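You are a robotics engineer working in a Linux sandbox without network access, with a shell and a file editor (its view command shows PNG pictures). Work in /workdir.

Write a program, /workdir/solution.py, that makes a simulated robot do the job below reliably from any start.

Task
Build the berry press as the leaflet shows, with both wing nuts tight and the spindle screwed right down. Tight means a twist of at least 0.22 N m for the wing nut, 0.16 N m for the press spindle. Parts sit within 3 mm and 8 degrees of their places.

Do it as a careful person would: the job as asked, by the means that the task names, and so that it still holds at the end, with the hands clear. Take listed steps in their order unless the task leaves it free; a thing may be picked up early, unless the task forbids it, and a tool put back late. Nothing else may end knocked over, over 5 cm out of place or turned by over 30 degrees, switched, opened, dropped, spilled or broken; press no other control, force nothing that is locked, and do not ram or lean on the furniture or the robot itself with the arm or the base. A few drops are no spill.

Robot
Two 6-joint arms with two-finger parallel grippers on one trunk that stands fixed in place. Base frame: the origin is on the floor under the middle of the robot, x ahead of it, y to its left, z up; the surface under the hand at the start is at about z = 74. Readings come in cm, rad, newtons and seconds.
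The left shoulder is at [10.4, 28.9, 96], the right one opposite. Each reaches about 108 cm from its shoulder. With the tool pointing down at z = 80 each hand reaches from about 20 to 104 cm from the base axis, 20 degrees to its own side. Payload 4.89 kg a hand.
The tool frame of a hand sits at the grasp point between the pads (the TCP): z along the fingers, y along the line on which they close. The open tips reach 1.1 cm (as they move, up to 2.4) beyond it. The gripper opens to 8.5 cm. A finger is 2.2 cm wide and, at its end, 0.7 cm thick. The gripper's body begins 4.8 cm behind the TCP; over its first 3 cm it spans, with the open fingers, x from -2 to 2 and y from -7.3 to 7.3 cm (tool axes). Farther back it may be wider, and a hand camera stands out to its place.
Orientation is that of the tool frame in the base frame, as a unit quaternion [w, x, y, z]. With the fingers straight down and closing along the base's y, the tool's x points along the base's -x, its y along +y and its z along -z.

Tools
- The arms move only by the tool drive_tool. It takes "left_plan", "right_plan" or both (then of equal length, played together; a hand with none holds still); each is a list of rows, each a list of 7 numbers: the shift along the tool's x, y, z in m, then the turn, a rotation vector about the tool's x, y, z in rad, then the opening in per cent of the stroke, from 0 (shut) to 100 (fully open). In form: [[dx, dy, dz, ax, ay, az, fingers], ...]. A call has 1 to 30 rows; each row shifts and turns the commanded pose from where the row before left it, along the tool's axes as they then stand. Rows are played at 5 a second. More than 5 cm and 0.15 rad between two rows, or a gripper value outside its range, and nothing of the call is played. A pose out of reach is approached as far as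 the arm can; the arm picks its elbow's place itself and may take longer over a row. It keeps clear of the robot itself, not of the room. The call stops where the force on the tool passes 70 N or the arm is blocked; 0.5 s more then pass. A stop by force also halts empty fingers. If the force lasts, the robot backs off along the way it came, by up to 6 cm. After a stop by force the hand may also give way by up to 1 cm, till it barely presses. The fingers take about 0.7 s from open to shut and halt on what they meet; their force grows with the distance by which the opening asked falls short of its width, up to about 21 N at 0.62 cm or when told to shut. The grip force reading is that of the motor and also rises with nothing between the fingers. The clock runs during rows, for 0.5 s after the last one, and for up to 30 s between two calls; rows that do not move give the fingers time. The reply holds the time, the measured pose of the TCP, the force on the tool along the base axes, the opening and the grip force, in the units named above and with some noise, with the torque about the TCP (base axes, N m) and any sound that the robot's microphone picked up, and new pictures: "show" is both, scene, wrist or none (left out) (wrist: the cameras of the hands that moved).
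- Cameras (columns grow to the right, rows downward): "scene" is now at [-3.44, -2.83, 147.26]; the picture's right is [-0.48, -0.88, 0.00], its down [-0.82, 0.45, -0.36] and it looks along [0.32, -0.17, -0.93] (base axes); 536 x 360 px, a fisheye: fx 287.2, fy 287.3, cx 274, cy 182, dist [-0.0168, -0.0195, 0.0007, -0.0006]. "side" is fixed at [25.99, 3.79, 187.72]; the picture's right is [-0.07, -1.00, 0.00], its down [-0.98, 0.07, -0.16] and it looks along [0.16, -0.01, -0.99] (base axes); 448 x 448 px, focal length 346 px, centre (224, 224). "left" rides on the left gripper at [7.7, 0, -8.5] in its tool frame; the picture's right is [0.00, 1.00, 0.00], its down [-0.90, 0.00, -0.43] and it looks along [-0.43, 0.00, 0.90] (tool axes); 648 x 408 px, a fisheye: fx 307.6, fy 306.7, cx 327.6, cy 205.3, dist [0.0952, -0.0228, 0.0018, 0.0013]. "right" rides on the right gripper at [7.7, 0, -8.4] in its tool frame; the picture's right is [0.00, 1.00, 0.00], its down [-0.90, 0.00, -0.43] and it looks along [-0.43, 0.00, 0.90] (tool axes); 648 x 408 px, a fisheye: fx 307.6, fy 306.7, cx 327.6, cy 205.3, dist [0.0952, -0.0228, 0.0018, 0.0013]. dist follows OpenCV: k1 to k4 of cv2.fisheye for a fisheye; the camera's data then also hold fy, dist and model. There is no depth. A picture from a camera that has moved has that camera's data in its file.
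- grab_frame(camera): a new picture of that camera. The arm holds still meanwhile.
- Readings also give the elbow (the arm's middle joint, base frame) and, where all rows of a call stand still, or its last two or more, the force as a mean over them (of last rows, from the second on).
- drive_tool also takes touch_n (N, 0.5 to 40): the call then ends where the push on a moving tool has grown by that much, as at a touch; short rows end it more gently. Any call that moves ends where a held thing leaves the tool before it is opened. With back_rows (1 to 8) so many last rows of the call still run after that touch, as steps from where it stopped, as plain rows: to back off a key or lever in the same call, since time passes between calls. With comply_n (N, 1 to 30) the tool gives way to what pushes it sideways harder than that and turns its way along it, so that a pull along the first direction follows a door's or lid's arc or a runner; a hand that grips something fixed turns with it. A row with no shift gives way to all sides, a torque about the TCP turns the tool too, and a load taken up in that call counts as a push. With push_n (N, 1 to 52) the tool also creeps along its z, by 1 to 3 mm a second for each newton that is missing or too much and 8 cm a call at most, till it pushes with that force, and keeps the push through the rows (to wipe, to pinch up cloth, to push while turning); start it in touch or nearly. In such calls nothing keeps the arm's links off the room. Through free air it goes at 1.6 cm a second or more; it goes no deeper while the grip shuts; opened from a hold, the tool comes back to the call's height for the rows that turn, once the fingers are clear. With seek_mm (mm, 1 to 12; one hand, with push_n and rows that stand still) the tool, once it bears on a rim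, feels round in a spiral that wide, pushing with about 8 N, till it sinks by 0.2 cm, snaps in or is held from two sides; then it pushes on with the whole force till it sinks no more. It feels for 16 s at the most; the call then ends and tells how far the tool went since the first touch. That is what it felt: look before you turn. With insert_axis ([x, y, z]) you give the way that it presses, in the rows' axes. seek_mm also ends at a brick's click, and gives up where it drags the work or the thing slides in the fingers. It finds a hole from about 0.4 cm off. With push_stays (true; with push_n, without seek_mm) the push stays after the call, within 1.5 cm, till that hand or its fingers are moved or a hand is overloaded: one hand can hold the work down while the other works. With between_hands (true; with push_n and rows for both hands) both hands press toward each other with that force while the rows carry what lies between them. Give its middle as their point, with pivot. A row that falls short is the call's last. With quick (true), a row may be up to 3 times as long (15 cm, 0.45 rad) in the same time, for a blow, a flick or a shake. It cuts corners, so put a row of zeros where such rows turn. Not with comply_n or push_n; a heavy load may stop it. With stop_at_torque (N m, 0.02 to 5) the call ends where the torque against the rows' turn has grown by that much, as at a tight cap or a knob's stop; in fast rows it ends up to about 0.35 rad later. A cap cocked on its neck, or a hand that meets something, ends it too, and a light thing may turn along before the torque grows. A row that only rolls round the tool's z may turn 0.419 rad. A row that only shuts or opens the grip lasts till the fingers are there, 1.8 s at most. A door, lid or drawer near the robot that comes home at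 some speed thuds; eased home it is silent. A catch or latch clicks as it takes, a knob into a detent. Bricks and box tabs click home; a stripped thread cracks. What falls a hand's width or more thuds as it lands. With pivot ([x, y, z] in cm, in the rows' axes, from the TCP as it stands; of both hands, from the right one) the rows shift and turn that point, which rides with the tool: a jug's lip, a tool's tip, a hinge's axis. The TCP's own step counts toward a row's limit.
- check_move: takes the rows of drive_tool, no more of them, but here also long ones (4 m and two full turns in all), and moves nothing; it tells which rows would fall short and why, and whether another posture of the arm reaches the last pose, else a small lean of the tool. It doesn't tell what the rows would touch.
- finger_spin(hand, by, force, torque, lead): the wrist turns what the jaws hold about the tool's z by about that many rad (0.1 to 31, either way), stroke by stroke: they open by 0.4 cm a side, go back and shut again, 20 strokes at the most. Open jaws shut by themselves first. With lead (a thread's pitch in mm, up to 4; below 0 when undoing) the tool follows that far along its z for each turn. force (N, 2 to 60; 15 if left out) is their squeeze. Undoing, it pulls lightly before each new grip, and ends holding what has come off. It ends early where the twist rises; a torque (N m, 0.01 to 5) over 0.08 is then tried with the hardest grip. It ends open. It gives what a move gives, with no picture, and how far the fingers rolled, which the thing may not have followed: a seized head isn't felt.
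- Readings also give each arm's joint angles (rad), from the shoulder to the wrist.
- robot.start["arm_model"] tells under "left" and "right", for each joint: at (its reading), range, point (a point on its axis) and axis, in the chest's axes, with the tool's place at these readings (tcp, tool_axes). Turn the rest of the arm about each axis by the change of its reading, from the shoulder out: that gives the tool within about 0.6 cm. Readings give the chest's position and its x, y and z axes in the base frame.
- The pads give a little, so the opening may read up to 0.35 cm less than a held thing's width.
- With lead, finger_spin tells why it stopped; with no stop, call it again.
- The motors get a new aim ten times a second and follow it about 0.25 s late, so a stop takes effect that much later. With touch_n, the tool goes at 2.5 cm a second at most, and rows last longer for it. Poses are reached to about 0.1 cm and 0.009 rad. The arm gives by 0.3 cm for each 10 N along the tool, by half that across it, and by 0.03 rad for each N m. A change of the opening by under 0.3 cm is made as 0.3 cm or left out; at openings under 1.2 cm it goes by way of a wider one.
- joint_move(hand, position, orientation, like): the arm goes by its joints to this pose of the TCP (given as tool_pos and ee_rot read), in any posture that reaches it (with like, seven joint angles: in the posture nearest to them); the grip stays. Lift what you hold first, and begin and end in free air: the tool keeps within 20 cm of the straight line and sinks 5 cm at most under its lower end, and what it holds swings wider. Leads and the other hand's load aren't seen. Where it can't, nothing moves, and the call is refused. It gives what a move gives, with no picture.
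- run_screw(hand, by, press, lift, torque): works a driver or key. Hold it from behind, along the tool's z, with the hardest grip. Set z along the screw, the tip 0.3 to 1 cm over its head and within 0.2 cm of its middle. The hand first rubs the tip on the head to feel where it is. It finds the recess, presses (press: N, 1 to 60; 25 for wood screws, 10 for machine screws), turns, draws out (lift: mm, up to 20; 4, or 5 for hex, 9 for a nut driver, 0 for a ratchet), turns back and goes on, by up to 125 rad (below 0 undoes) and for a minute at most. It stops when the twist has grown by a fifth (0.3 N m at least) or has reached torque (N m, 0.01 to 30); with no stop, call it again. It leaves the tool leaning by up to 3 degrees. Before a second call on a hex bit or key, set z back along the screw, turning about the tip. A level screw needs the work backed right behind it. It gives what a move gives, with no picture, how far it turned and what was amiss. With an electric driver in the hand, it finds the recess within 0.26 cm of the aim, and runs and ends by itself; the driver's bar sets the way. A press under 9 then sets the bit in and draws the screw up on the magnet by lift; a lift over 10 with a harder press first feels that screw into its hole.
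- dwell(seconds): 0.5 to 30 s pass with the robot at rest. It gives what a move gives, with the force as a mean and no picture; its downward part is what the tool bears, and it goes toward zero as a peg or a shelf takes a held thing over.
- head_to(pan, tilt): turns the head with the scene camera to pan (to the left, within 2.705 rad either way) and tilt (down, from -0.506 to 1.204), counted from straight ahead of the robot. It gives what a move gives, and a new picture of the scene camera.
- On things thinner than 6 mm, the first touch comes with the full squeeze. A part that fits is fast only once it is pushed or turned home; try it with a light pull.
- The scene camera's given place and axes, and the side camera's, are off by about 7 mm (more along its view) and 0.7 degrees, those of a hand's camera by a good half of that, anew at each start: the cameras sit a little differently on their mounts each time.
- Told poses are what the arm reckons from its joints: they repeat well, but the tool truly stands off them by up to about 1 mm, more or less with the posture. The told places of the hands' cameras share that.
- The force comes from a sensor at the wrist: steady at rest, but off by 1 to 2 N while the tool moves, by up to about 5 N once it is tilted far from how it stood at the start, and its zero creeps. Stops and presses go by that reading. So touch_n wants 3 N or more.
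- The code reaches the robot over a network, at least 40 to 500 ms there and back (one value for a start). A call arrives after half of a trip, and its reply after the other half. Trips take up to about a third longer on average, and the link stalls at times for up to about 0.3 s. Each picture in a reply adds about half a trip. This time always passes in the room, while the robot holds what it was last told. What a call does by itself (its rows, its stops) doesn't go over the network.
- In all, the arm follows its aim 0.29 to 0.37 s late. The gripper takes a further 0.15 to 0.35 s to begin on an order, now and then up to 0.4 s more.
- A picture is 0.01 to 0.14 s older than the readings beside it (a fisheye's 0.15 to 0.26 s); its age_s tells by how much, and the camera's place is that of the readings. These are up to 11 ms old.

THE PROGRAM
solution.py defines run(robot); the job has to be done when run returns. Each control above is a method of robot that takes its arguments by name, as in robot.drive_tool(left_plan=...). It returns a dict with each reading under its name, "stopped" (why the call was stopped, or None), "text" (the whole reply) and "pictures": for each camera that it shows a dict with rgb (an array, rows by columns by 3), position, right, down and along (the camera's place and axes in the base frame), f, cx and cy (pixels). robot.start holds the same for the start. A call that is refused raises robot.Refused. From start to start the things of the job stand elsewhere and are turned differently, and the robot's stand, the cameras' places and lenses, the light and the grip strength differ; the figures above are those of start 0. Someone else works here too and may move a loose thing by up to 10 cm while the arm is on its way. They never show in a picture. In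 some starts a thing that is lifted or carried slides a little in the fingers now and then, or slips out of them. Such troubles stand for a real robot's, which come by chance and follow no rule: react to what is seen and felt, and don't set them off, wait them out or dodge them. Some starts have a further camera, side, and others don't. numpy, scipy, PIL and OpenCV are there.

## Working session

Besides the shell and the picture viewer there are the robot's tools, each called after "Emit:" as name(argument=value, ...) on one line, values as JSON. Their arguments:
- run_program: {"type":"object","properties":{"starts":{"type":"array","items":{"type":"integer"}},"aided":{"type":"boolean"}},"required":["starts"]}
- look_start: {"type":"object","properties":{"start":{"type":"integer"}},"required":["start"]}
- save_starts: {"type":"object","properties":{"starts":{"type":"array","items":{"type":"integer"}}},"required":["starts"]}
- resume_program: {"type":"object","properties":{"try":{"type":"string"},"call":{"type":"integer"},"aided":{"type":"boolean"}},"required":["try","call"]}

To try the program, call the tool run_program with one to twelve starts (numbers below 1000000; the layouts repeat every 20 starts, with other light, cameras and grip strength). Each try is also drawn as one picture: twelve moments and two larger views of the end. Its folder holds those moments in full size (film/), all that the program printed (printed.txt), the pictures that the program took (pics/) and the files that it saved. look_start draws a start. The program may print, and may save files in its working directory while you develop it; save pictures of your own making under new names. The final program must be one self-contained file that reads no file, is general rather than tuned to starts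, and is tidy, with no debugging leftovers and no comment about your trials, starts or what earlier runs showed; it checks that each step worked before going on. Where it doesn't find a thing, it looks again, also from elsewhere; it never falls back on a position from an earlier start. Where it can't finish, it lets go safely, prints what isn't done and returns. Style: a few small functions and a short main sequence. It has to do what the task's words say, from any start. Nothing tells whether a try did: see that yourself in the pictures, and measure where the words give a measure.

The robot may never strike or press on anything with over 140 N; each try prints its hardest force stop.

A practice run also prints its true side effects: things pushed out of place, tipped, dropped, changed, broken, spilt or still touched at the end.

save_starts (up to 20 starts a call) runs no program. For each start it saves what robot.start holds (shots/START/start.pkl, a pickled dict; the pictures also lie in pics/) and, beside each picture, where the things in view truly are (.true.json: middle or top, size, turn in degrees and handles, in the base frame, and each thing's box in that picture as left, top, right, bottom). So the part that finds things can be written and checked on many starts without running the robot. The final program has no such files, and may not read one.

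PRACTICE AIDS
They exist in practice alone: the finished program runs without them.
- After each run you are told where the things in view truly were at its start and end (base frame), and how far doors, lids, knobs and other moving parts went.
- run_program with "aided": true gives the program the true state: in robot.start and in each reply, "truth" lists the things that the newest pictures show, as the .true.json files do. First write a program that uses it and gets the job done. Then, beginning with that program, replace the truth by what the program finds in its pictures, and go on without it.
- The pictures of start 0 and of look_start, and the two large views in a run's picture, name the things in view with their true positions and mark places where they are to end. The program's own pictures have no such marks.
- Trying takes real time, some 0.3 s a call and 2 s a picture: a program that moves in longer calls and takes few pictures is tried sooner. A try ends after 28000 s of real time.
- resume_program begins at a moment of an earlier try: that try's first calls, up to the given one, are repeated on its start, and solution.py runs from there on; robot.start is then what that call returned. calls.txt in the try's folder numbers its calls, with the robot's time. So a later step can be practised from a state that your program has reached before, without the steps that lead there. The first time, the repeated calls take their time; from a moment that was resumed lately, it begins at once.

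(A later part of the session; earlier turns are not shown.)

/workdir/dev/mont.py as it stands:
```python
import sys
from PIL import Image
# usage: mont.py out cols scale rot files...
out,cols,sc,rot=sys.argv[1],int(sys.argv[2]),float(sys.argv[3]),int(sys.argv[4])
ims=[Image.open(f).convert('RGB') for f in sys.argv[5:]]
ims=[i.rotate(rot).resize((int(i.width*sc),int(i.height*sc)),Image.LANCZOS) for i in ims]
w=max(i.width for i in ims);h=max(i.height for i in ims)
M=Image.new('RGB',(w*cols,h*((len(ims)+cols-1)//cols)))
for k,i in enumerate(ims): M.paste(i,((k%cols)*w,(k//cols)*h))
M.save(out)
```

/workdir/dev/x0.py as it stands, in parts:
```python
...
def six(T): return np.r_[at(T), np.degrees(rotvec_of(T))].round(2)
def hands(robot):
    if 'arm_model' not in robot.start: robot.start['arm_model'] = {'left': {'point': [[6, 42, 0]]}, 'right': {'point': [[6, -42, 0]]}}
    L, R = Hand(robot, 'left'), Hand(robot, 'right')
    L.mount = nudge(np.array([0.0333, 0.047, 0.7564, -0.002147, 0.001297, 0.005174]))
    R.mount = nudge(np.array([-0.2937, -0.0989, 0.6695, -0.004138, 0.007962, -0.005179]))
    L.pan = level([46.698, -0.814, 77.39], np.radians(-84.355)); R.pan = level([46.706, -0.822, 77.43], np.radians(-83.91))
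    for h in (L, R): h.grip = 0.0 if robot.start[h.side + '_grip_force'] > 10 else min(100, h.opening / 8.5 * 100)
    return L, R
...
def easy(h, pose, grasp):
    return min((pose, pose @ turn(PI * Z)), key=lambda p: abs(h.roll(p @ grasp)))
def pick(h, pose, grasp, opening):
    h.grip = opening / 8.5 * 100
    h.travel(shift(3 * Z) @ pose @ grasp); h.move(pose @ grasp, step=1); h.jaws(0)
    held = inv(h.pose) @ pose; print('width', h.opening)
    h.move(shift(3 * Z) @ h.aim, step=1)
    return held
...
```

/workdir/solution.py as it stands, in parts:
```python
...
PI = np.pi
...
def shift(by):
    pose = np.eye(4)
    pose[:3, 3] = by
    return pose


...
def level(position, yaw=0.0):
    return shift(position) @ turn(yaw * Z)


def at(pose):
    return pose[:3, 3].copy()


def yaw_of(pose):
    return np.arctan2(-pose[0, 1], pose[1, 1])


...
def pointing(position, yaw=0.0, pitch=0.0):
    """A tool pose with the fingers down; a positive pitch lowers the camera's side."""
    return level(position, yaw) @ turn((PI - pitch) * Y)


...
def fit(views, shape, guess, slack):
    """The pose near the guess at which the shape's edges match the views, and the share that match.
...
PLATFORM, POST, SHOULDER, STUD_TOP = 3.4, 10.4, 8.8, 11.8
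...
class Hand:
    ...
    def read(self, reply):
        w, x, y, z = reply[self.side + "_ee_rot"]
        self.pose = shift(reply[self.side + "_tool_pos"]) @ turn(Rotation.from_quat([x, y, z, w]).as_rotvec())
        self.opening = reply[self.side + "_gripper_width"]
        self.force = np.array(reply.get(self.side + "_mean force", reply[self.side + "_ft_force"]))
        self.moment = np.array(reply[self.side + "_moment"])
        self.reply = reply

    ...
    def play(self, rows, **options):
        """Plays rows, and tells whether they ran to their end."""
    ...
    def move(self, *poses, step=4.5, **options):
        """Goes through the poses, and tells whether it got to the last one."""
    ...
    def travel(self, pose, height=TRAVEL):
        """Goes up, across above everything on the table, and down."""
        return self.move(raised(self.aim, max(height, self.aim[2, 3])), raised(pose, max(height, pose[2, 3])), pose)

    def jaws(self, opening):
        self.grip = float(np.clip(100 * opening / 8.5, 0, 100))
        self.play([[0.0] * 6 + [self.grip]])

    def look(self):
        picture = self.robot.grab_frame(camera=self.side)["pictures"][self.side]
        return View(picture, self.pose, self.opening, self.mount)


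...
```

```bash
cd /workdir && cat > dev/x2.py <<'EOF'


def nuts(h):
    r = h.robot.grab_frame(camera=h.side)
    out = [t for t in r['truth'] if 'nut' in t['name']]
    for t in out: print('   T', t)
    return [level([*t['centre'][:2], 74], np.radians(t['yaw'])) for t in out]
def run(robot):
    L, R = hands(robot)
    grasp = pointing([0, 0, 3.0], PI / 2)
    n = easy(R, level([25.6, -22.4, 74], np.radians(-66)), grasp)
    R.grip = 70; R.travel(shift(5 * Z) @ n @ grasp); nuts(R)
    n, q = fit([R.look()], nut_edges, n, [.3, .3, 0, 0, 0, .1]); print(six(n), q)
    held = pick(R, n, grasp, 6)
    stud = R.pan @ shift([POST, 0, STUD_TOP])
    goal = easy(R, stud, grasp)
    R.travel(shift(1.5 * Z) @ goal @ inv(held))
    T, q = fit([R.look()], nut_edges, R.pose @ held, [.2, .05, .2, .01, .1, .05]); print('  slid', six(inv(R.pose @ held) @ T), round(q, 2))
    nuts(R)
    R.move(shift(.4 * Z) @ goal @ inv(held))
    R.move(shift(-.8 * Z) @ goal @ inv(held), step=.15, touch_n=3); print(six(inv(goal) @ R.pose @ held)); print(R.reply['text']); nuts(R)
    for i in range(2):
        R.play([[0, 0, 0, 0, 0, .393, 0]] * 3, push_n=3, stop_at_torque=.2); print(six(inv(goal) @ R.pose @ held), R.force, R.moment, R.reply['stopped']); nuts(R)
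    for i in range(2):
        r = robot.finger_spin(hand='right', by=2 * PI, force=15, torque=.3, lead=2); R.read(r); print(r['text']); print([k for k in r]); nuts(R)
EOF
cat src/*.py dev/x0.py dev/x2.py > solution.py; cat shots/0/pics/*side*.true.json | head -c 3000
```

```text
{"time_s": 0.0, "things": [{"name": "press pan", "centre": [45.4, -1.0, 81.6], "size": [23.6, 19.5, 15.2], "yaw": -84.0, "tilt": 0, "foot_top_z": [74.0, 89.2], "box": [199, 187, 273, 247]}, {"name": "pressing plate", "centre": [28.0, 23.0, 76.8], "size": [8.8, 8.8, 5.6], "yaw": -179.0, "tilt": 0, "foot_top_z": [74.0, 79.6], "box": [151, 261, 179, 289]}, {"name": "oak stave", "centre": [45.5, 38.2, 78.6], "size": [3.6, 0.8, 8.0], "yaw": -75.0, "tilt": 0, "foot_top_z": [74.6, 82.6], "box": [104, 218, 122, 227]}, {"name": "oak stave", "centre": [46.8, 33.4, 78.6], "size": [3.6, 0.8, 8.0], "yaw": -75.0, "tilt": 0, "foot_top_z": [74.6, 82.6], "box": [119, 213, 136, 222]}, {"name": "oak stave", "centre": [48.1, 28.6, 78.6], "size": [3.6, 0.8, 8.0], "yaw": -75.0, "tilt": 0, "foot_top_z": [74.6, 82.6], "box": [135, 208, 151, 217]}, {"name": "oak stave", "centre": [49.4, 23.7, 78.6], "size": [3.6, 0.8, 8.0], "yaw": -75.0, "tilt": 0, "foot_top_z": [74.6, 82.6], "box": [151, 203, 166, 212]}, {"name": "oak stave", "centre": [50.5, 39.6, 78.6], "size": [3.6, 0.8, 8.0], "yaw": -75.0, "tilt": 0, "foot_top_z": [74.6, 82.6], "box": [99, 202, 117, 212]}, {"name": "oak stave", "centre": [51.8, 34.7, 78.6], "size": [3.6, 0.8, 8.0], "yaw": -75.0, "tilt": 0, "foot_top_z": [74.6, 82.6], "box": [115, 197, 132, 207]}, {"name": "oak stave", "centre": [53.1, 29.9, 78.6], "size": [3.6, 0.8, 8.0], "yaw": -75.0, "tilt": 0, "foot_top_z": [74.6, 82.6], "box": [131, 192, 147, 202]}, {"name": "oak stave", "centre": [54.4, 25.1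, 78.6], "size": [3.6, 0.8, 8.0], "yaw": -75.0, "tilt": 0, "foot_top_z": [74.6, 82.6], "box": [146, 187, 161, 198]}, {"name": "steel hoop", "centre": [54.2, -29.4, 74.9], "size": [13.0, 13.0, 1.8], "yaw": -101.0, "tilt": 0, "foot_top_z": [74.0, 75.8], "box": [304, 176, 339, 206]}, {"name": "press beam", "centre": [23.7, -1.0, 75.1], "size": [24.0, 3.0, 2.2], "yaw": 112.0, "tilt": 0, "foot_top_z": [74.0, 76.2], "box": [204, 264, 276, 305]}, {"name": "wing nut", "centre": [25.6, -22.4, 75.1], "size": [4.4, 1.9, 2.2], "yaw": -66.0, "tilt": 0, "foot_top_z": [74.0, 76.2], "box": [301, 270, 313, 278]}, {"name": "wing nut", "centre": [33.9, -30.0, 75.1], "size": [4.4, 1.9, 2.2], "yaw": -133.0, "tilt": 0, "foot_top_z": [74.0, 76.2], "box": [322, 242, 334, 251]}, {"name": "press spindle", "centre": [27.4, -44.9, 75.6], "size": [4.8, 4.8, 7.7], "yaw": -175.0, "tilt": 72, "foot_top_z": [71.3, 79.9], "box": [365, 252, 391, 272]}, {"name": "press leaflet", "centre": [73.0, 6.0, 87.3], "size": [42.0, 19.3, 26.5], "yaw": -94.0, "tilt": 0, "foot_top_z": [74.0, 100.5], "box": [130, 82, 284, 167]}]}
```

Emit:
resume_program(try="007_start0", call=143, aided=true)

```text
start 0: the program ran to its end; ended at 333 s after 21 calls; force stops 0; side effects: none; picture: runs/008_start0/film.png
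truly, at the start (base frame, cm): press pan middle [45.4, -1.0, 81.6], turned -84.0 degrees; pressing plate middle [28.0, 23.0, 76.8], turned -179.0 degrees; oak stave middle [45.5, 38.2, 78.6], turned -75.0 degrees; oak stave middle [46.8, 33.4, 78.6], turned -75.0 degrees; oak stave middle [48.1, 28.6, 78.6], turned -75.0 degrees; oak stave middle [49.4, 23.7, 78.6], turned -75.0 degrees; oak stave middle [50.5, 39.6, 78.6], turned -75.0 degrees; oak stave middle [51.8, 34.7, 78.6], turned -75.0 degrees; oak stave middle [53.1, 29.9, 78.6], turned -75.0 degrees; oak stave middle [54.4, 25.1, 78.6], turned -75.0 degrees; steel hoop middle [54.2, -29.4, 74.9], turned -101.0 degrees; press beam middle [23.7, -1.0, 75.1], turned 112.0 degrees; wing nut middle [25.6, -22.4, 75.1], turned -66.0 degrees; wing nut middle [33.9, -30.0, 75.1], turned -133.0 degrees; press spindle middle [27.4, -44.9, 75.6], turned -175.0 degrees; press leaflet middle [73.0, 6.0, 87.3], turned -94.0 degrees
truly, at the end (base frame, cm): press pan middle [45.5, -1.0, 81.6], turned -84.0 degrees; pressing plate middle [46.7, -0.9, 80.2], turned -178.0 degrees; oak stave middle [50.0, 3.2, 79.4], turned -39.0 degrees; oak stave middle [42.6, 2.5, 79.4], turned -129.0 degrees; oak stave middle [41.5, -1.3, 79.4], turned -84.0 degrees; oak stave middle [43.4, -4.9, 79.4], turned -39.0 degrees; oak stave middle [47.2, -6.0, 79.4], turned 6.0 degrees; oak stave middle [46.2, 4.4, 79.4], turned 6.0 degrees; oak stave middle [50.7, -4.1, 79.4], turned -130.0 degrees; oak stave middle [51.9, -0.3, 79.4], turned -84.0 degrees; steel hoop middle [46.7, -0.8, 82.8], turned -5.0 degrees; press beam middle [46.7, -0.8, 87.3], turned 96.0 degrees; wing nut middle [47.7, -11.2, 89.5], turned 141.0 degrees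; wing nut middle [33.9, -30.0, 75.1], turned -133.0 degrees; press spindle middle [27.4, -44.9, 75.6], turned -175.0 degrees; stave rack middle [49.9, 31.6, 75.2], turned -75.0 degrees
3]
right_elbow: [12.67, -38.59, 137.8]
chest position: [0.0, 0.0, 96.01]
chest axes: [[1.0, 0.0, 0.0], [0.0, 1.0, 0.0], [0.0, 0.0, 1.0]]
head pan, tilt: [-0.503, 1.201]
fingers rolled: 6.283
strokes: 3
['stopped', 'text', 'time_s', 'left_tool_pos', 'left_ee_rot', 'left_ft_force', 'left_mean force', 'left_moment', 'left_gripper_width', 'left_grip_force', 'left_joint angles', 'left_elbow', 'right_tool_pos', 'right_ee_rot', 'right_ft_force', 'right_mean force', 'right_moment', 'right_gripper_width', 'right_grip_force', 'right_joint angles', 'right_elbow', 'chest position', 'chest axes', 'head pan, tilt', 'fingers rolled', 'strokes', 'truth', 'pictures']
   T {'name': 'wing nut', 'centre': [47.7, -11.2, 89.7], 'size': [4.4, 1.9, 2.2], 'yaw': 141.0, 'tilt': 0, 'foot_top_z': [88.6, 90.7]}
   T {'name': 'wing nut', 'centre': [33.9, -30.0, 75.1], 'size': [4.4, 1.9, 2.2], 'yaw': -133.0, 'tilt': 0, 'foot_top_z': [74.0, 76.2]}
time_s: 332.2
left_tool_pos: [44.9, 40.03, 102.15]
left_ee_rot: [0.0, -0.001, 1.0, 0.002]
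left_ft_force: [-0.8, 0.0, 0.0]
left_mean force: [-0.65, 0.0, 0.14]
left_moment: [0.0, -0.11, 0.01]
left_gripper_width: 3.44
left_grip_force: 0.1
left_joint angles: [-0.298, -0.265, 0.0, 2.114, 1.848, 1.573, -0.297]
left_elbow: [-4.51, 38.0, 136.99]
right_tool_pos: [47.72, -11.2, 91.66]
right_ee_rot: [-0.002, 0.902, 0.432, 0.001]
right_ft_force: [-0.2, 0.4, -0.3]
right_mean force: [0.0, 0.27, -0.22]
right_moment: [-0.05, -0.01, 0.01]
right_gripper_width: 6.48
right_grip_force: 0.1
right_joint angles: [0.374, 0.18, 0.0, 1.986, 2.166, 1.567, 2.621]
right_elbow: [12.82, -38.58, 137.8]
chest position: [0.0, 0.0, 96.01]
chest axes: [[1.0, 0.0, 0.0], [0.0, 1.0, 0.0], [0.0, 0.0, 1.0]]
head pan, tilt: [-0.503, 1.201]
fingers rolled: 6.283
strokes: 3
['stopped', 'text', 'time_s', 'left_tool_pos', 'left_ee_rot', 'left_ft_force', 'left_mean force', 'left_moment', 'left_gripper_width', 'left_grip_force', 'left_joint angles', 'left_elbow', 'right_tool_pos', 'right_ee_rot', 'right_ft_force', 'right_mean force', 'right_moment', 'right_gripper_width', 'right_grip_force', 'right_joint angles', 'right_elbow', 'chest position', 'chest axes', 'head pan, tilt', 'fingers rolled', 'strokes', 'truth', 'pictures']
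   T {'name': 'wing nut', 'centre': [47.7, -11.2, 89.5], 'size': [4.4, 1.9, 2.2], 'yaw': 141.0, 'tilt': 0, 'foot_top_z': [88.5, 90.6]}
   T {'name': 'wing nut', 'centre': [33.9, -30.0, 75.1], 'size': [4.4, 1.9, 2.2], 'yaw': -133.0, 'tilt': 0, 'foot_top_z': [74.0, 76.2]}
```

```bash
cd /workdir && grep -v '^left\|^chest\|^head\|elbow\|33.9, -30\|^\[.stopped' runs/008_start0/printed.txt; tail -22 runs/008_start0/calls.txt | tr '\n' ';'; ls runs/008_start0/pics; python3 dev/mont.py dev/a.png 3 0.8 180 $(ls runs/008_start0/pics/*.png | tail -9)
```

```text
   T {'name': 'wing nut', 'centre': [25.6, -22.4, 75.1], 'size': [4.4, 1.9, 2.2], 'yaw': -66.0, 'tilt': 0, 'foot_top_z': [74.0, 76.2]}
[ 25.66 -22.43  74.     0.     0.   -65.01] 0.92
width 4.36
  slid [-0.02 -0.02  0.11  0.58  0.72  0.61] 0.86
   T {'name': 'wing nut', 'centre': [47.8, -11.1, 91.8], 'size': [4.4, 1.9, 2.2], 'yaw': -85.0, 'tilt': 0, 'foot_top_z': [90.7, 92.9]}
[-0.    0.02 -0.09  0.06 -0.23 -0.21]
time_s: 267.5
right_tool_pos: [47.8, -11.15, 92.17]
right_ee_rot: [0.001, -0.051, 0.999, 0.0]
right_ft_force: [0.3, -0.2, -0.1]
right_moment: [0.0, 0.06, 0.0]
right_gripper_width: 4.36
right_grip_force: 20.9
right_joint angles: [0.375, 0.175, 0.0, 1.977, 2.154, 1.571, 0.274]
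right joints allow a turn about the tool's z of: [2.793, -3.316]
stopped in row 6 (right hand): the force on the tool changed by as much as was asked; the commanded pose now lies on the row's line, as far along as the tool got
   T {'name': 'wing nut', 'centre': [47.8, -11.1, 90.2], 'size': [4.4, 1.9, 2.2], 'yaw': -85.0, 'tilt': 0, 'foot_top_z': [89.1, 91.3]}
[  0.03  -0.08  -0.44  -0.41  -0.03 -67.65] [-2.5 -1.   0.6] [-0.02 -0.05  0.04] None
   T {'name': 'wing nut', 'centre': [47.7, -11.2, 89.8], 'size': [4.4, 1.9, 2.2], 'yaw': -152.0, 'tilt': 0, 'foot_top_z': [88.7, 90.9]}
[   0.01   -0.09   -0.47   -0.28    0.09 -134.62] [-2.4 -3.2  2.5] [-0.06  0.08  0.05] None
   T {'name': 'wing nut', 'centre': [47.7, -11.2, 89.8], 'size': [4.4, 1.9, 2.2], 'yaw': 141.0, 'tilt': 0, 'foot_top_z': [88.7, 90.9]}
time_s: 301.4
right_tool_pos: [47.72, -11.18, 91.77]
right_ee_rot: [0.0, 0.902, 0.432, 0.004]
right_ft_force: [0.1, 0.1, 0.1]
right_mean force: [-0.09, 0.23, 0.05]
right_moment: [-0.02, 0.01, 0.01]
right_gripper_width: 6.48
right_grip_force: 0.1
right_joint angles: [0.375, 0.176, 0.0, 1.988, 2.173, 1.571, 2.623]
fingers rolled: 6.283
strokes: 3
   T {'name': 'wing nut', 'centre': [47.7, -11.2, 89.7], 'size': [4.4, 1.9, 2.2], 'yaw': 141.0, 'tilt': 0, 'foot_top_z': [88.6, 90.7]}
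time_s: 332.2
right_tool_pos: [47.72, -11.2, 91.66]
right_ee_rot: [-0.002, 0.902, 0.432, 0.001]
right_ft_force: [-0.2, 0.4, -0.3]
right_mean force: [0.0, 0.27, -0.22]
right_moment: [-0.05, -0.01, 0.01]
right_gripper_width: 6.48
right_grip_force: 0.1
right_joint angles: [0.374, 0.18, 0.0, 1.986, 2.166, 1.567, 2.621]
fingers rolled: 6.283
strokes: 3
   T {'name': 'wing nut', 'centre': [47.7, -11.2, 89.5], 'size': [4.4, 1.9, 2.2], 'yaw': 141.0, 'tilt': 0, 'foot_top_z': [88.5, 90.6]}
143 247.7 s drive_tool;144 251.5 s drive_tool;145 251.7 s grab_frame;146 252.0 s grab_frame;147 255.2 s drive_tool;148 256.8 s drive_tool;149 258.9 s drive_tool;150 260.5 s drive_tool;151 263.9 s drive_tool;152 264.1 s grab_frame;153 264.4 s grab_frame;154 265.6 s drive_tool;155 267.5 s drive_tool;156 267.7 s grab_frame;157 269.3 s drive_tool;158 269.5 s grab_frame;159 271.2 s drive_tool;160 271.3 s grab_frame;161 301.4 s finger_spin;162 301.6 s grab_frame;163 332.2 s finger_spin;164 332.4 s grab_frame;176_right.json
176_right.png
177_right.json
177_right.png
183_right.json
183_right.png
184_right.json
184_right.png
188_right.json
188_right.png
190_right.json
190_right.png
192_right.json
192_right.png
195_right.json
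195_right.png
198_right.json
198_right.png
```

View /workdir/dev/a.png

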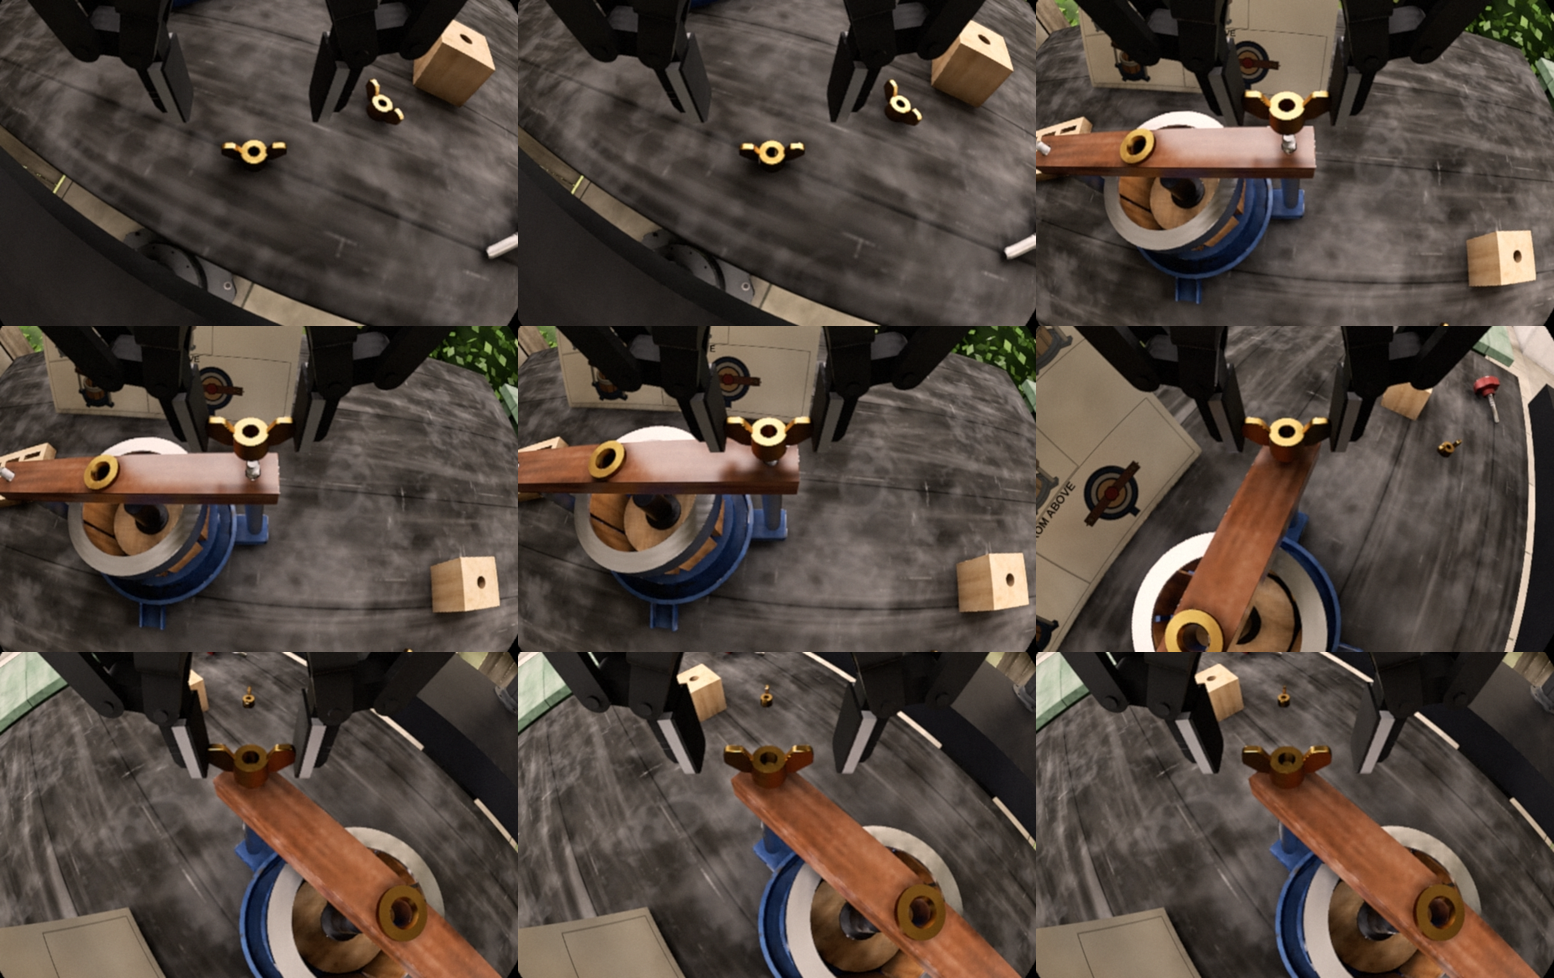

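View /workdir/runs/008_start0/film.png

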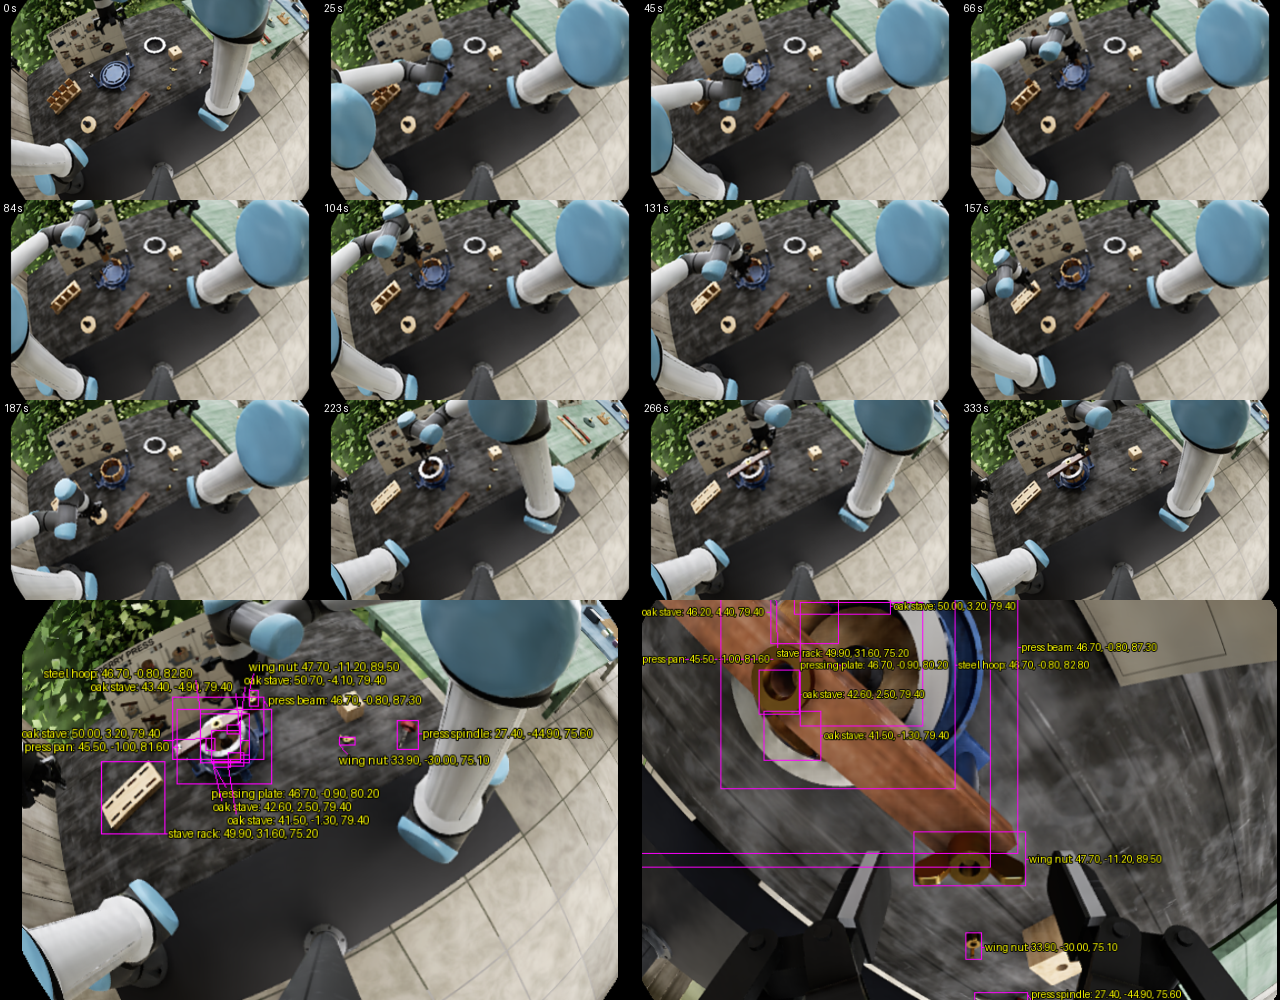

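```bash
cd /workdir && cat > dev/x3.py <<'EOF'


def tr(h):
    r = h.robot.grab_frame(camera=h.side)
    print('   T', [(t['name'], t['centre'], t['yaw'], t['tilt']) for t in r['truth'] if t['name'] in ('press pan', 'wing nut') and t['centre'][2] > 80])
def run(robot):
    L, R = hands(robot)
    top = R.pose
    c = at(top); c[:2] = [47.79, -11.16]
    y1 = yaw_of(top)
    for i in range(16):
        t0 = R.reply['time_s']
        R.jaws(5.6)
        R.play([[0, 0, 0, 0, 0, -PI / 8, R.grip]] * 8)
        R.jaws(0)
        f0 = R.force.copy(); m0 = R.moment.copy()
        n = 8 if R.pose[2, 3] > 91.15 else 30
        ok = R.play([[0, 0, .000625 / n * 0, 0, 0, PI / n, 0]] * n, stop_at_torque=.12, push_n=2)
        print(i, ok, at(R.pose), round(np.degrees(yaw_of(R.pose)), 1), R.opening, f0, m0, R.force, R.moment, R.reply['time_s'] - t0)
        if i % 4 == 0: tr(R)
        if not ok: print(R.reply['text']); break
    tr(R)
    for i in range(30):
        R.play([[0, 0, 0, 0, 0, .03, 0]] + [[0] * 7] * 2)
        print(round(np.degrees(yaw_of(R.pose)), 1), R.opening, R.force, R.moment, [l for l in R.reply['text'].split('\n') if 'sound' in l or 'heard' in l])
        if i % 5 == 4: tr(R)
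EOF
cat src/*.py dev/x0.py dev/x3.py > solution.py
```

```text
(no output)
```

Emit:
resume_program(try="008_start0", call=159, aided=true)

```text
start 0: the program ran to its end; ended at 451 s after 88 calls; force stops 0; side effects: bp nut0 is still touched; picture: runs/009_start0/film.png
truly, at the start (base frame, cm): press pan middle [45.4, -1.0, 81.6], turned -84.0 degrees; pressing plate middle [28.0, 23.0, 76.8], turned -179.0 degrees; oak stave middle [45.5, 38.2, 78.6], turned -75.0 degrees; oak stave middle [46.8, 33.4, 78.6], turned -75.0 degrees; oak stave middle [48.1, 28.6, 78.6], turned -75.0 degrees; oak stave middle [49.4, 23.7, 78.6], turned -75.0 degrees; oak stave middle [50.5, 39.6, 78.6], turned -75.0 degrees; oak stave middle [51.8, 34.7, 78.6], turned -75.0 degrees; oak stave middle [53.1, 29.9, 78.6], turned -75.0 degrees; oak stave middle [54.4, 25.1, 78.6], turned -75.0 degrees; steel hoop middle [54.2, -29.4, 74.9], turned -101.0 degrees; press beam middle [23.7, -1.0, 75.1], turned 112.0 degrees; wing nut middle [25.6, -22.4, 75.1], turned -66.0 degrees; wing nut middle [33.9, -30.0, 75.1], turned -133.0 degrees; press spindle middle [27.4, -44.9, 75.6], turned -175.0 degrees; press leaflet middle [73.0, 6.0, 87.3], turned -94.0 degrees
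truly, at the end (base frame, cm): press pan middle [45.4, -1.0, 81.6], turned -84.0 degrees; pressing plate middle [46.7, -0.9, 80.2], turned -179.0 degrees; oak stave middle [50.0, 3.2, 79.4], turned -39.0 degrees; oak stave middle [42.6, 2.5, 79.4], turned -129.0 degrees; oak stave middle [41.5, -1.3, 79.4], turned -84.0 degrees; oak stave middle [43.4, -4.9, 79.4], turned -39.0 degrees; oak stave middle [47.2, -6.0, 79.4], turned 6.0 degrees; oak stave middle [46.2, 4.4, 79.4], turned 6.0 degrees; oak stave middle [50.7, -4.1, 79.4], turned -130.0 degrees; oak stave middle [51.9, -0.3, 79.4], turned -84.0 degrees; steel hoop middle [46.7, -0.8, 82.8], turned -5.0 degrees; press beam middle [46.7, -0.8, 87.3], turned 96.0 degrees; wing nut middle [47.7, -11.2, 89.1], turned -70.0 degrees; wing nut middle [33.9, -30.0, 75.1], turned -133.0 degrees; press spindle middle [27.4, -44.9, 75.6], turned -175.0 degrees; stave rack middle [49.9, 31.6, 75.2], turned -75.0 degrees

chest position: [0.0, 0.0, 96.01]
chest axes: [[1.0, 0.0, 0.0], [0.0, 1.0, 0.0], [0.0, 0.0, 1.0]]
head pan, tilt: [-0.503, 1.201]
stopped in row 9 (right hand): the torque grew by the amount asked; the commanded pose is now the measured one
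   T [('press pan', [45.4, -1.0, 81.6], -84.0, 0), ('wing nut', [47.7, -11.2, 89.1], -86.0, 0)]
5.0 4.36 [-0.03  0.02 -0.32] [0.2  0.03 0.02] []
3.2 4.36 [-0.28  0.08 -0.11] [-0.26 -0.09  0.08] []
1.9 4.36 [-0.4   0.17  0.28] [ 0.1  -0.06  0.21] []
0.1 4.36 [ 0.54  0.12 -0.01] [0.22 0.04 0.08] []
-1.6 4.36 [0.   0.15 0.25] [ 0.15 -0.02  0.23] []
   T [('press pan', [45.4, -1.0, 81.6], -84.0, 0), ('wing nut', [47.7, -11.2, 89.1], -92.0, 0)]
-3.4 4.36 [ 0.27  0.38 -0.37] [-0.1   0.01  0.31] []
-5.2 4.36 [ 0.12 -0.38 -0.36] [ 0.07 -0.02  0.21] []
-6.7 4.36 [-0.23 -0.2  -0.54] [-0.13 -0.03  0.17] []
-8.5 4.36 [-0.37  0.18  0.28] [ 0.08 -0.04  0.17] []
-10.4 4.36 [-0.89  0.04 -0.18] [ 0.01 -0.07  0.15] []
   T [('press pan', [45.4, -1.0, 81.6], -84.0, 0), ('wing nut', [47.7, -11.2, 89.1], -93.0, 0)]
-11.8 4.36 [-0.02  0.02 -0.16] [ 0.   -0.01  0.2 ] []
-13.7 4.36 [0.47 0.2  0.07] [-0.09  0.07  0.16] []
-15.6 4.32 [-0.22  0.39 -0.1 ] [-0.18 -0.02  0.09] []
-17.2 4.32 [ 0.11  0.12 -0.15] [0.06 0.02 0.04] []
-19.0 4.28 [-0.01 -0.18 -0.06] [ 0.13 -0.02  0.05] []
   T [('press pan', [45.4, -1.0, 81.6], -84.0, 0), ('wing nut', [47.7, -11.2, 89.1], -93.0, 0)]
-20.8 4.28 [-0.13 -1.41 -0.51] [-0.11  0.    0.01] []
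-22.5 4.24 [-0.38  0.31 -0.1 ] [-0.21 -0.08 -0.03] []
-24.4 4.2 [-1.25 -1.85  0.36] [-0.06 -0.02  0.  ] []
-26.1 4.16 [-1.16 -1.89  0.  ] [-0.04  0.05 -0.08] []
-27.8 4.08 [-0.33 -0.91  0.03] [ 0.06  0.01 -0.05] []
   T [('press pan', [45.4, -1.0, 81.6], -84.0, 0), ('wing nut', [47.7, -11.2, 89.1], -93.0, 0)]
-29.5 4.04 [-1.43 -3.47 -0.11] [-0.09  0.   -0.06] []
-31.3 4.0 [-1.34 -3.45  0.41] [-0.05  0.02 -0.1 ] []
-33.2 3.92 [-1.79 -3.14  0.18] [-0.05 -0.04 -0.15] []
-34.7 1.84 [-1.29 -6.42  0.76] [-0.06  0.01 -0.02] []
-36.3 1.8 [ 0.12 -0.27  0.15] [-0.03 -0.02 -0.02] []
   T [('press pan', [45.4, -1.0, 81.6], -84.0, 0), ('wing nut', [47.7, -11.2, 89.1], -65.0, 0)]
-38.1 1.76 [ 0.02 -0.11 -0.11] [-0.01 -0.04  0.  ] []
-39.6 1.76 [-0.05  0.07 -0.39] [-0.02 -0.04  0.05] []
-41.6 1.76 [ 0.33 -0.05 -0.38] [0.01 0.07 0.02] []
-43.1 1.76 [-0.34 -0.01 -0.06] [ 0.03 -0.07  0.01] []
-45.2 1.76 [-0.06 -0.14 -0.29] [ 0.02 -0.01  0.03] []
   T [('press pan', [45.4, -1.0, 81.6], -84.0, 0), ('wing nut', [47.7, -11.2, 89.1], -70.0, 0)]
```

```bash
cd /workdir && grep -v '^left\|^chest\|^head\|elbow\|33.9, -30\|^\[.stopped' runs/009_start0/printed.txt | head -28; sed -n '195,215p' runs/009_start0/calls.txt | tr '\n' ';'
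```

```text
0 True [ 47.67 -11.29  91.7 ] -129.1 4.36 [-0.51  0.29 -0.19] [ 0.   -0.01 -0.01] [-5.9 -4.5  1.5] [-0.1   0.09  0.03] 10.600000000000023
   T [('press pan', [45.4, -1.0, 81.6], -84.0, 0), ('wing nut', [47.7, -11.2, 89.7], -40.0, 0)]
1 True [ 47.66 -11.26  91.6 ] -129.2 4.36 [ 0.09 -0.04 -0.24] [0.   0.08 0.01] [-3.7 -4.7  1. ] [-0.16 -0.04  0.03] 9.299999999999955
2 True [ 47.64 -11.28  91.53] -129.3 4.36 [-0.01  0.44 -0.04] [-0.05  0.03  0.01] [-4.8 -4.   2.1] [-0.2   0.1   0.06] 9.800000000000011
3 True [ 47.67 -11.26  91.46] -129.1 4.36 [-0.49  0.4   0.1 ] [-0.04 -0.03  0.  ] [-3.6 -5.7  4.2] [-0.13  0.09  0.04] 9.800000000000011
4 True [ 47.66 -11.26  91.31] -129.1 4.36 [-0.27 -0.11 -0.24] [ 0.01 -0.05 -0.01] [-4.1 -4.9  1.5] [-0.12  0.07  0.03] 9.899999999999977
   T [('press pan', [45.4, -1.0, 81.6], -84.0, 0), ('wing nut', [47.7, -11.2, 89.5], -41.0, 0)]
5 True [ 47.65 -11.28  91.23] -129.1 4.36 [-0.28  0.04 -0.45] [-0.02 -0.02  0.  ] [-3.1 -5.5  3.5] [-0.13  0.16  0.04] 9.700000000000045
6 True [ 47.66 -11.28  91.13] -129.2 4.36 [-0.02  0.63  0.13] [-0.05  0.02  0.01] [-3.6 -4.8  1. ] [-0.1   0.01  0.05] 9.5
7 True [ 47.67 -11.26  91.03] -129.0 4.36 [-0.51  0.63  0.21] [-0.07 -0.05  0.03] [-5.6 -4.4  1.7] [-0.12  0.04  0.04] 13.299999999999955
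8 True [ 47.68 -11.27  90.93] -128.9 4.36 [-0.19  0.1   0.05] [ 0.03 -0.01 -0.01] [-5.5 -3.9  1.7] [-0.16 -0.02  0.04] 14.200000000000045
   T [('press pan', [45.4, -1.0, 81.6], -84.0, 0), ('wing nut', [47.7, -11.2, 89.2], -41.0, 0)]
9 True [ 47.66 -11.28  90.84] -128.9 4.36 [-0.33 -0.15  0.05] [ 0.   -0.03  0.01] [-5.  -3.7  1.2] [-0.11  0.1   0.04] 14.0
10 True [ 47.66 -11.24  90.75] -129.1 4.36 [-0.45  0.38 -0.24] [-0.04 -0.07  0.  ] [-3.7 -4.9  0.4] [-0.19 -0.04  0.06] 14.099999999999966
11 False [ 47.81 -11.17  90.74] 6.2 4.36 [-0.07  0.45 -0.24] [-0.07  0.04  0.  ] [0.  0.3 0.3] [-0.26 -0.02 -0.14] 9.0
time_s: 404.7
right_tool_pos: [47.81, -11.17, 90.74]
right_ee_rot: [0.002, -0.054, 0.999, 0.003]
right_ft_force: [0.0, 0.3, 0.3]
right_moment: [-0.26, -0.02, -0.14]
right_gripper_width: 4.36
right_grip_force: 20.8
right_joint angles: [0.372, 0.194, 0.0, 1.998, 2.197, 1.566, 0.264]
right joints allow a turn about the tool's z of: [2.793, -3.316]
stopped in row 9 (right hand): the torque grew by the amount asked; the commanded pose is now the measured one
   T [('press pan', [45.4, -1.0, 81.6], -84.0, 0), ('wing nut', [47.7, -11.2, 89.1], -86.0, 0)]
5.0 4.36 [-0.03  0.02 -0.32] [0.2  0.03 0.02] []
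3.2 4.36 [-0.28  0.08 -0.11] [-0.26 -0.09  0.08] []
195 357.7 s drive_tool;196 360.0 s drive_tool;197 367.6 s drive_tool;198 367.8 s grab_frame;199 369.9 s drive_tool;200 372.5 s drive_tool;201 374.7 s drive_tool;202 381.6 s drive_tool;203 383.4 s drive_tool;204 385.8 s drive_tool;205 388.1 s drive_tool;206 395.7 s drive_tool;207 397.6 s drive_tool;208 400.0 s drive_tool;209 402.2 s drive_tool;210 404.7 s drive_tool;211 404.9 s grab_frame;212 406.5 s drive_tool;213 407.9 s drive_tool;214 409.3 s drive_tool;215 410.7 s drive_tool;
```

```bash
cd /workdir && cat > dev/x3.py <<'EOF'


def tr(h):
    r = h.robot.grab_frame(camera=h.side)
    print('   T', [(t['name'], t['centre'], t['yaw'], t['tilt']) for t in r['truth'] if t['name'] in ('press pan', 'wing nut') and t['centre'][2] > 80])
def run(robot):
    L, R = hands(robot)
    R.jaws(5.8)
    R.move(pointing([47.75, -11.2, 90.9], np.radians(-86)))
    R.jaws(2.6)
    R.play([[0, 0, 0, 0, 0, .3, R.grip]] * 2)
    for i in range(40):
        R.play([[0, 0, 0, 0, 0, .03, R.grip]] + [[0] * 6 + [R.grip]] * 2)
        print(round(np.degrees(yaw_of(R.pose)), 1), R.opening, R.force, R.moment, R.reply['right_grip_force'], R.reply['text'].split('head pan')[1].split('\n')[1:])
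        if i % 5 == 4: tr(R)
    print(R.reply['text'])
    print(robot.dwell(seconds=1)['text'])
EOF
cat src/*.py dev/x0.py dev/x3.py > solution.py
```

```text
(no output)
```

Emit:
resume_program(try="009_start0", call=210, aided=true)

```text
start 0: the program ran to its end; ended at 476 s after 53 calls; force stops 0; side effects: bp nut0 is still touched; picture: runs/010_start0/film.png
truly, at the start (base frame, cm): press pan middle [45.4, -1.0, 81.6], turned -84.0 degrees; pressing plate middle [28.0, 23.0, 76.8], turned -179.0 degrees; oak stave middle [45.5, 38.2, 78.6], turned -75.0 degrees; oak stave middle [46.8, 33.4, 78.6], turned -75.0 degrees; oak stave middle [48.1, 28.6, 78.6], turned -75.0 degrees; oak stave middle [49.4, 23.7, 78.6], turned -75.0 degrees; oak stave middle [50.5, 39.6, 78.6], turned -75.0 degrees; oak stave middle [51.8, 34.7, 78.6], turned -75.0 degrees; oak stave middle [53.1, 29.9, 78.6], turned -75.0 degrees; oak stave middle [54.4, 25.1, 78.6], turned -75.0 degrees; steel hoop middle [54.2, -29.4, 74.9], turned -101.0 degrees; press beam middle [23.7, -1.0, 75.1], turned 112.0 degrees; wing nut middle [25.6, -22.4, 75.1], turned -66.0 degrees; wing nut middle [33.9, -30.0, 75.1], turned -133.0 degrees; press spindle middle [27.4, -44.9, 75.6], turned -175.0 degrees; press leaflet middle [73.0, 6.0, 87.3], turned -94.0 degrees
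truly, at the end (base frame, cm): press pan middle [45.5, -2.2, 81.6], turned -79.0 degrees; pressing plate middle [46.7, -1.9, 80.2], turned -173.0 degrees; oak stave middle [49.6, 2.4, 79.4], turned -34.0 degrees; oak stave middle [42.4, 1.0, 79.4], turned -124.0 degrees; oak stave middle [41.6, -2.9, 79.4], turned -79.0 degrees; oak stave middle [43.8, -6.2, 79.4], turned -34.0 degrees; oak stave middle [47.7, -7.0, 79.4], turned 11.0 degrees; oak stave middle [45.7, 3.2, 79.4], turned 12.0 degrees; oak stave middle [51.0, -4.8, 79.4], turned -124.0 degrees; oak stave middle [51.8, -0.9, 79.4], turned -79.0 degrees; steel hoop middle [46.7, -1.9, 82.8], turned 0.0 degrees; press beam middle [46.7, -1.9, 87.3], turned 101.0 degrees; wing nut middle [48.8, -12.1, 89.1], turned -103.0 degrees; wing nut middle [33.9, -30.0, 75.1], turned -133.0 degrees; press spindle middle [27.4, -44.9, 75.6], turned -175.0 degrees; spindle block middle [42.0, -36.0, 76.8], turned -90.0 degrees
[-11.25  10.    -0.23] [0.08 0.11 0.23] 6.9 []
-156.1 2.92 [-10.77  12.13  -0.77] [0.09 0.12 0.22] 7.4 []
-156.2 2.96 [-10.9   14.92  -0.62] [0.09 0.11 0.22] 8.8 []
-156.7 2.96 [-10.74  15.54  -0.78] [-0.01  0.12  0.21] 8.3 []
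-156.7 3.04 [-9.87 18.1  -1.34] [0.15 0.1  0.2 ] 9.5 []
   T [('press pan', [45.5, -1.3, 81.6], -82.0, 0), ('wing nut', [48.2, -11.4, 89.1], -107.0, 0)]
-157.3 3.04 [-9.63 18.67 -0.86] [0.14 0.07 0.2 ] 10.1 []
-157.4 2.96 [-9.16 16.37  0.07] [0.16 0.13 0.18] 8.6 []
-157.6 3.04 [-10.02  18.77   1.18] [0.23 0.13 0.18] 10.4 []
-157.7 3.08 [-10.05  19.39   1.26] [0.25 0.14 0.19] 10.2 []
-158.6 2.84 [-6.8  18.18  0.24] [ 0.05 -0.06  0.08] 6.3 []
   T [('press pan', [45.5, -2.2, 81.6], -79.0, 0), ('wing nut', [48.8, -12.1, 89.1], -103.0, 0)]
time_s: 473.5
left_tool_pos: [44.88, 40.07, 102.14]
left_ee_rot: [0.0, -0.001, 1.0, 0.001]
left_ft_force: [-0.9, -0.1, 0.0]
left_mean force: [-0.74, -0.05, 0.27]
left_moment: [0.0, -0.12, -0.01]
left_gripper_width: 3.44
left_grip_force: 0.1
left_joint angles: [-0.298, -0.265, 0.0, 2.114, 1.848, 1.574, -0.297]
left_elbow: [-4.51, 38.0, 136.99]
right_tool_pos: [48.36, -13.05, 90.89]
right_ee_rot: [-0.041, 0.982, 0.186, -0.01]
right_ft_force: [-4.9, 12.7, 0.9]
right_mean force: [-6.8, 18.18, 0.24]
right_moment: [0.05, -0.06, 0.08]
right_gripper_width: 2.84
right_grip_force: 6.3
right_joint angles: [0.293, 0.173, 0.0, 2.018, 2.18, 1.487, 3.061]
right_elbow: [12.81, -39.19, 137.91]
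right joints allow a turn about the tool's z of: [0.0, -6.109]
chest position: [-0.02, 0.04, 96.01]
chest axes: [[1.0, 0.0, 0.0002], [0.0, 1.0, -0.0004], [-0.0002, 0.0004, 1.0]]
head pan, tilt: [-0.503, 1.201]
time_s: 475.5
left_tool_pos: [44.88, 40.06, 102.14]
left_ee_rot: [0.0, -0.001, 1.0, 0.001]
left_ft_force: [-0.7, 0.1, 0.4]
left_mean force: [-0.72, -0.07, 0.38]
left_moment: [-0.02, -0.09, -0.01]
left_gripper_width: 3.44
left_grip_force: 0.0
left_joint angles: [-0.298, -0.265, 0.0, 2.114, 1.848, 1.573, -0.297]
left_elbow: [-4.51, 38.0, 136.99]
right_tool_pos: [48.36, -13.05, 90.89]
right_ee_rot: [-0.04, 0.981, 0.187, -0.01]
right_ft_force: [-5.2, 12.9, 0.9]
right_mean force: [-5.15, 13.08, 0.93]
right_moment: [0.07, -0.05, 0.08]
right_gripper_width: 2.88
right_grip_force: 6.5
right_joint angles: [0.295, 0.173, 0.0, 2.019, 2.182, 1.489, 3.058]
right_elbow: [12.81, -39.19, 137.91]
chest position: [-0.01, 0.03, 96.01]
chest axes: [[1.0, 0.0, 0.0001], [0.0, 1.0, -0.0003], [-0.0001, 0.0003, 1.0]]
head pan, tilt: [-0.503, 1.201]
```

```bash
cd /workdir && head -42 runs/010_start0/printed.txt
```

```text
-121.5 2.64 [-0.07  0.3  -0.61] [-0.05 -0.01  0.  ] 0.1 []
-123.5 2.64 [-0.19  0.1  -0.32] [-0.01 -0.06  0.02] 0.0 []
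-125.0 2.64 [-0.54  0.27 -0.38] [-0.04 -0.09  0.  ] 0.1 []
-126.7 2.68 [-0.55 -0.3  -0.25] [ 0.04 -0.02  0.01] 0.4 []
-128.5 2.68 [-1.18 -0.37 -0.38] [0.08 0.   0.01] 0.0 []
   T [('press pan', [45.4, -1.0, 81.6], -84.0, 0), ('wing nut', [47.7, -11.2, 89.1], -85.0, 0)]
-130.1 2.72 [-3.15 -1.38 -0.13] [-0.01  0.08  0.08] 1.7 []
-131.6 2.76 [-3.97 -1.53 -0.34] [-0.03  0.13  0.13] 2.4 []
-133.3 2.84 [-3.78  0.57 -0.25] [0.04 0.   0.16] 3.3 []
-135.2 2.88 [-2.64 -2.69 -0.41] [-0.07  0.04  0.2 ] 3.7 []
-136.8 2.88 [-5.02 -1.69 -0.23] [-0.08  0.02  0.26] 3.5 []
   T [('press pan', [45.4, -1.0, 81.6], -84.0, 0), ('wing nut', [47.7, -11.2, 89.1], -90.0, 0)]
-138.4 2.88 [-4.94 -1.82 -0.46] [0.02 0.02 0.28] 3.6 []
-139.8 2.92 [-5.25 -1.74  0.  ] [-0.05  0.    0.32] 4.2 []
-141.6 2.92 [-4.55 -1.87 -0.1 ] [0.01 0.09 0.34] 4.1 []
-143.5 2.96 [-4.99 -2.12 -0.54] [0.06 0.01 0.37] 4.5 []
-144.8 2.96 [-4.81 -1.88  0.03] [-0.1   0.09  0.4 ] 5.1 []
   T [('press pan', [45.4, -1.0, 81.6], -84.0, 0), ('wing nut', [47.7, -11.2, 89.1], -96.0, 0)]
-146.6 3.0 [-4.31 -1.72 -0.29] [0.05 0.09 0.44] 5.2 []
-148.5 3.0 [-4.82 -1.9   0.05] [0.02 0.07 0.48] 5.4 []
-149.9 3.0 [-5.33 -2.08  0.01] [ 0.03 -0.02  0.52] 5.4 []
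-151.5 3.04 [-4.94 -1.95 -0.27] [ 0.1  -0.04  0.53] 5.5 []
-152.9 2.88 [-2.58  2.1  -0.16] [-0.06 -0.02  0.62] 18.0 []
   T [('press pan', [45.4, -1.0, 81.6], -84.0, 0), ('wing nut', [47.7, -11.2, 89.1], -105.0, 0)]
-153.0 2.84 [-2.63  2.58 -0.09] [-0.02 -0.01  0.56] 16.9 []
-153.2 2.8 [-4.63  5.88  0.04] [-0.08 -0.04  0.67] 19.6 []
-153.3 2.76 [-5.62  9.91 -0.16] [-0.02 -0.05  0.61] 18.3 []
-153.7 2.76 [-6.75 14.23 -0.17] [ 0.   -0.01  0.61] 19.0 []
-154.2 2.84 [-7.85 11.67 -0.35] [0.15 0.1  0.12] 3.5 ['stopped in row 3 (right hand): the held thing left the tool; the commanded pose is now the measured one']
   T [('press pan', [45.4, -1.0, 81.6], -84.0, 0), ('wing nut', [47.7, -11.2, 89.1], -109.0, 0)]
-155.0 2.84 [-6.84  6.2   0.05] [0.06 0.09 0.16] 4.0 []
-154.9 2.88 [-7.66  7.85 -0.15] [0.02 0.1  0.17] 4.7 []
-155.0 2.84 [-10.36   8.7    0.58] [0.13 0.17 0.23] 6.4 []
-155.6 2.88 [-10.63   9.84   0.49] [0.09 0.11 0.23] 6.2 []
-155.6 2.84 [-11.41   9.61   0.63] [0.06 0.08 0.23] 6.7 []
   T [('press pan', [45.5, -1.1, 81.6], -83.0, 0), ('wing nut', [47.9, -11.3, 89.1], -108.0, 0)]
-156.1 2.88 [-11.25  10.    -0.23] [0.08 0.11 0.23] 6.9 []
-156.1 2.92 [-10.77  12.13  -0.77] [0.09 0.12 0.22] 7.4 []
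-156.2 2.96 [-10.9   14.92  -0.62] [0.09 0.11 0.22] 8.8 []
-156.7 2.96 [-10.74  15.54  -0.78] [-0.01  0.12  0.21] 8.3 []
-156.7 3.04 [-9.87 18.1  -1.34] [0.15 0.1  0.2 ] 9.5 []
   T [('press pan', [45.5, -1.3, 81.6], -82.0, 0), ('wing nut', [48.2, -11.4, 89.1], -107.0, 0)]
```

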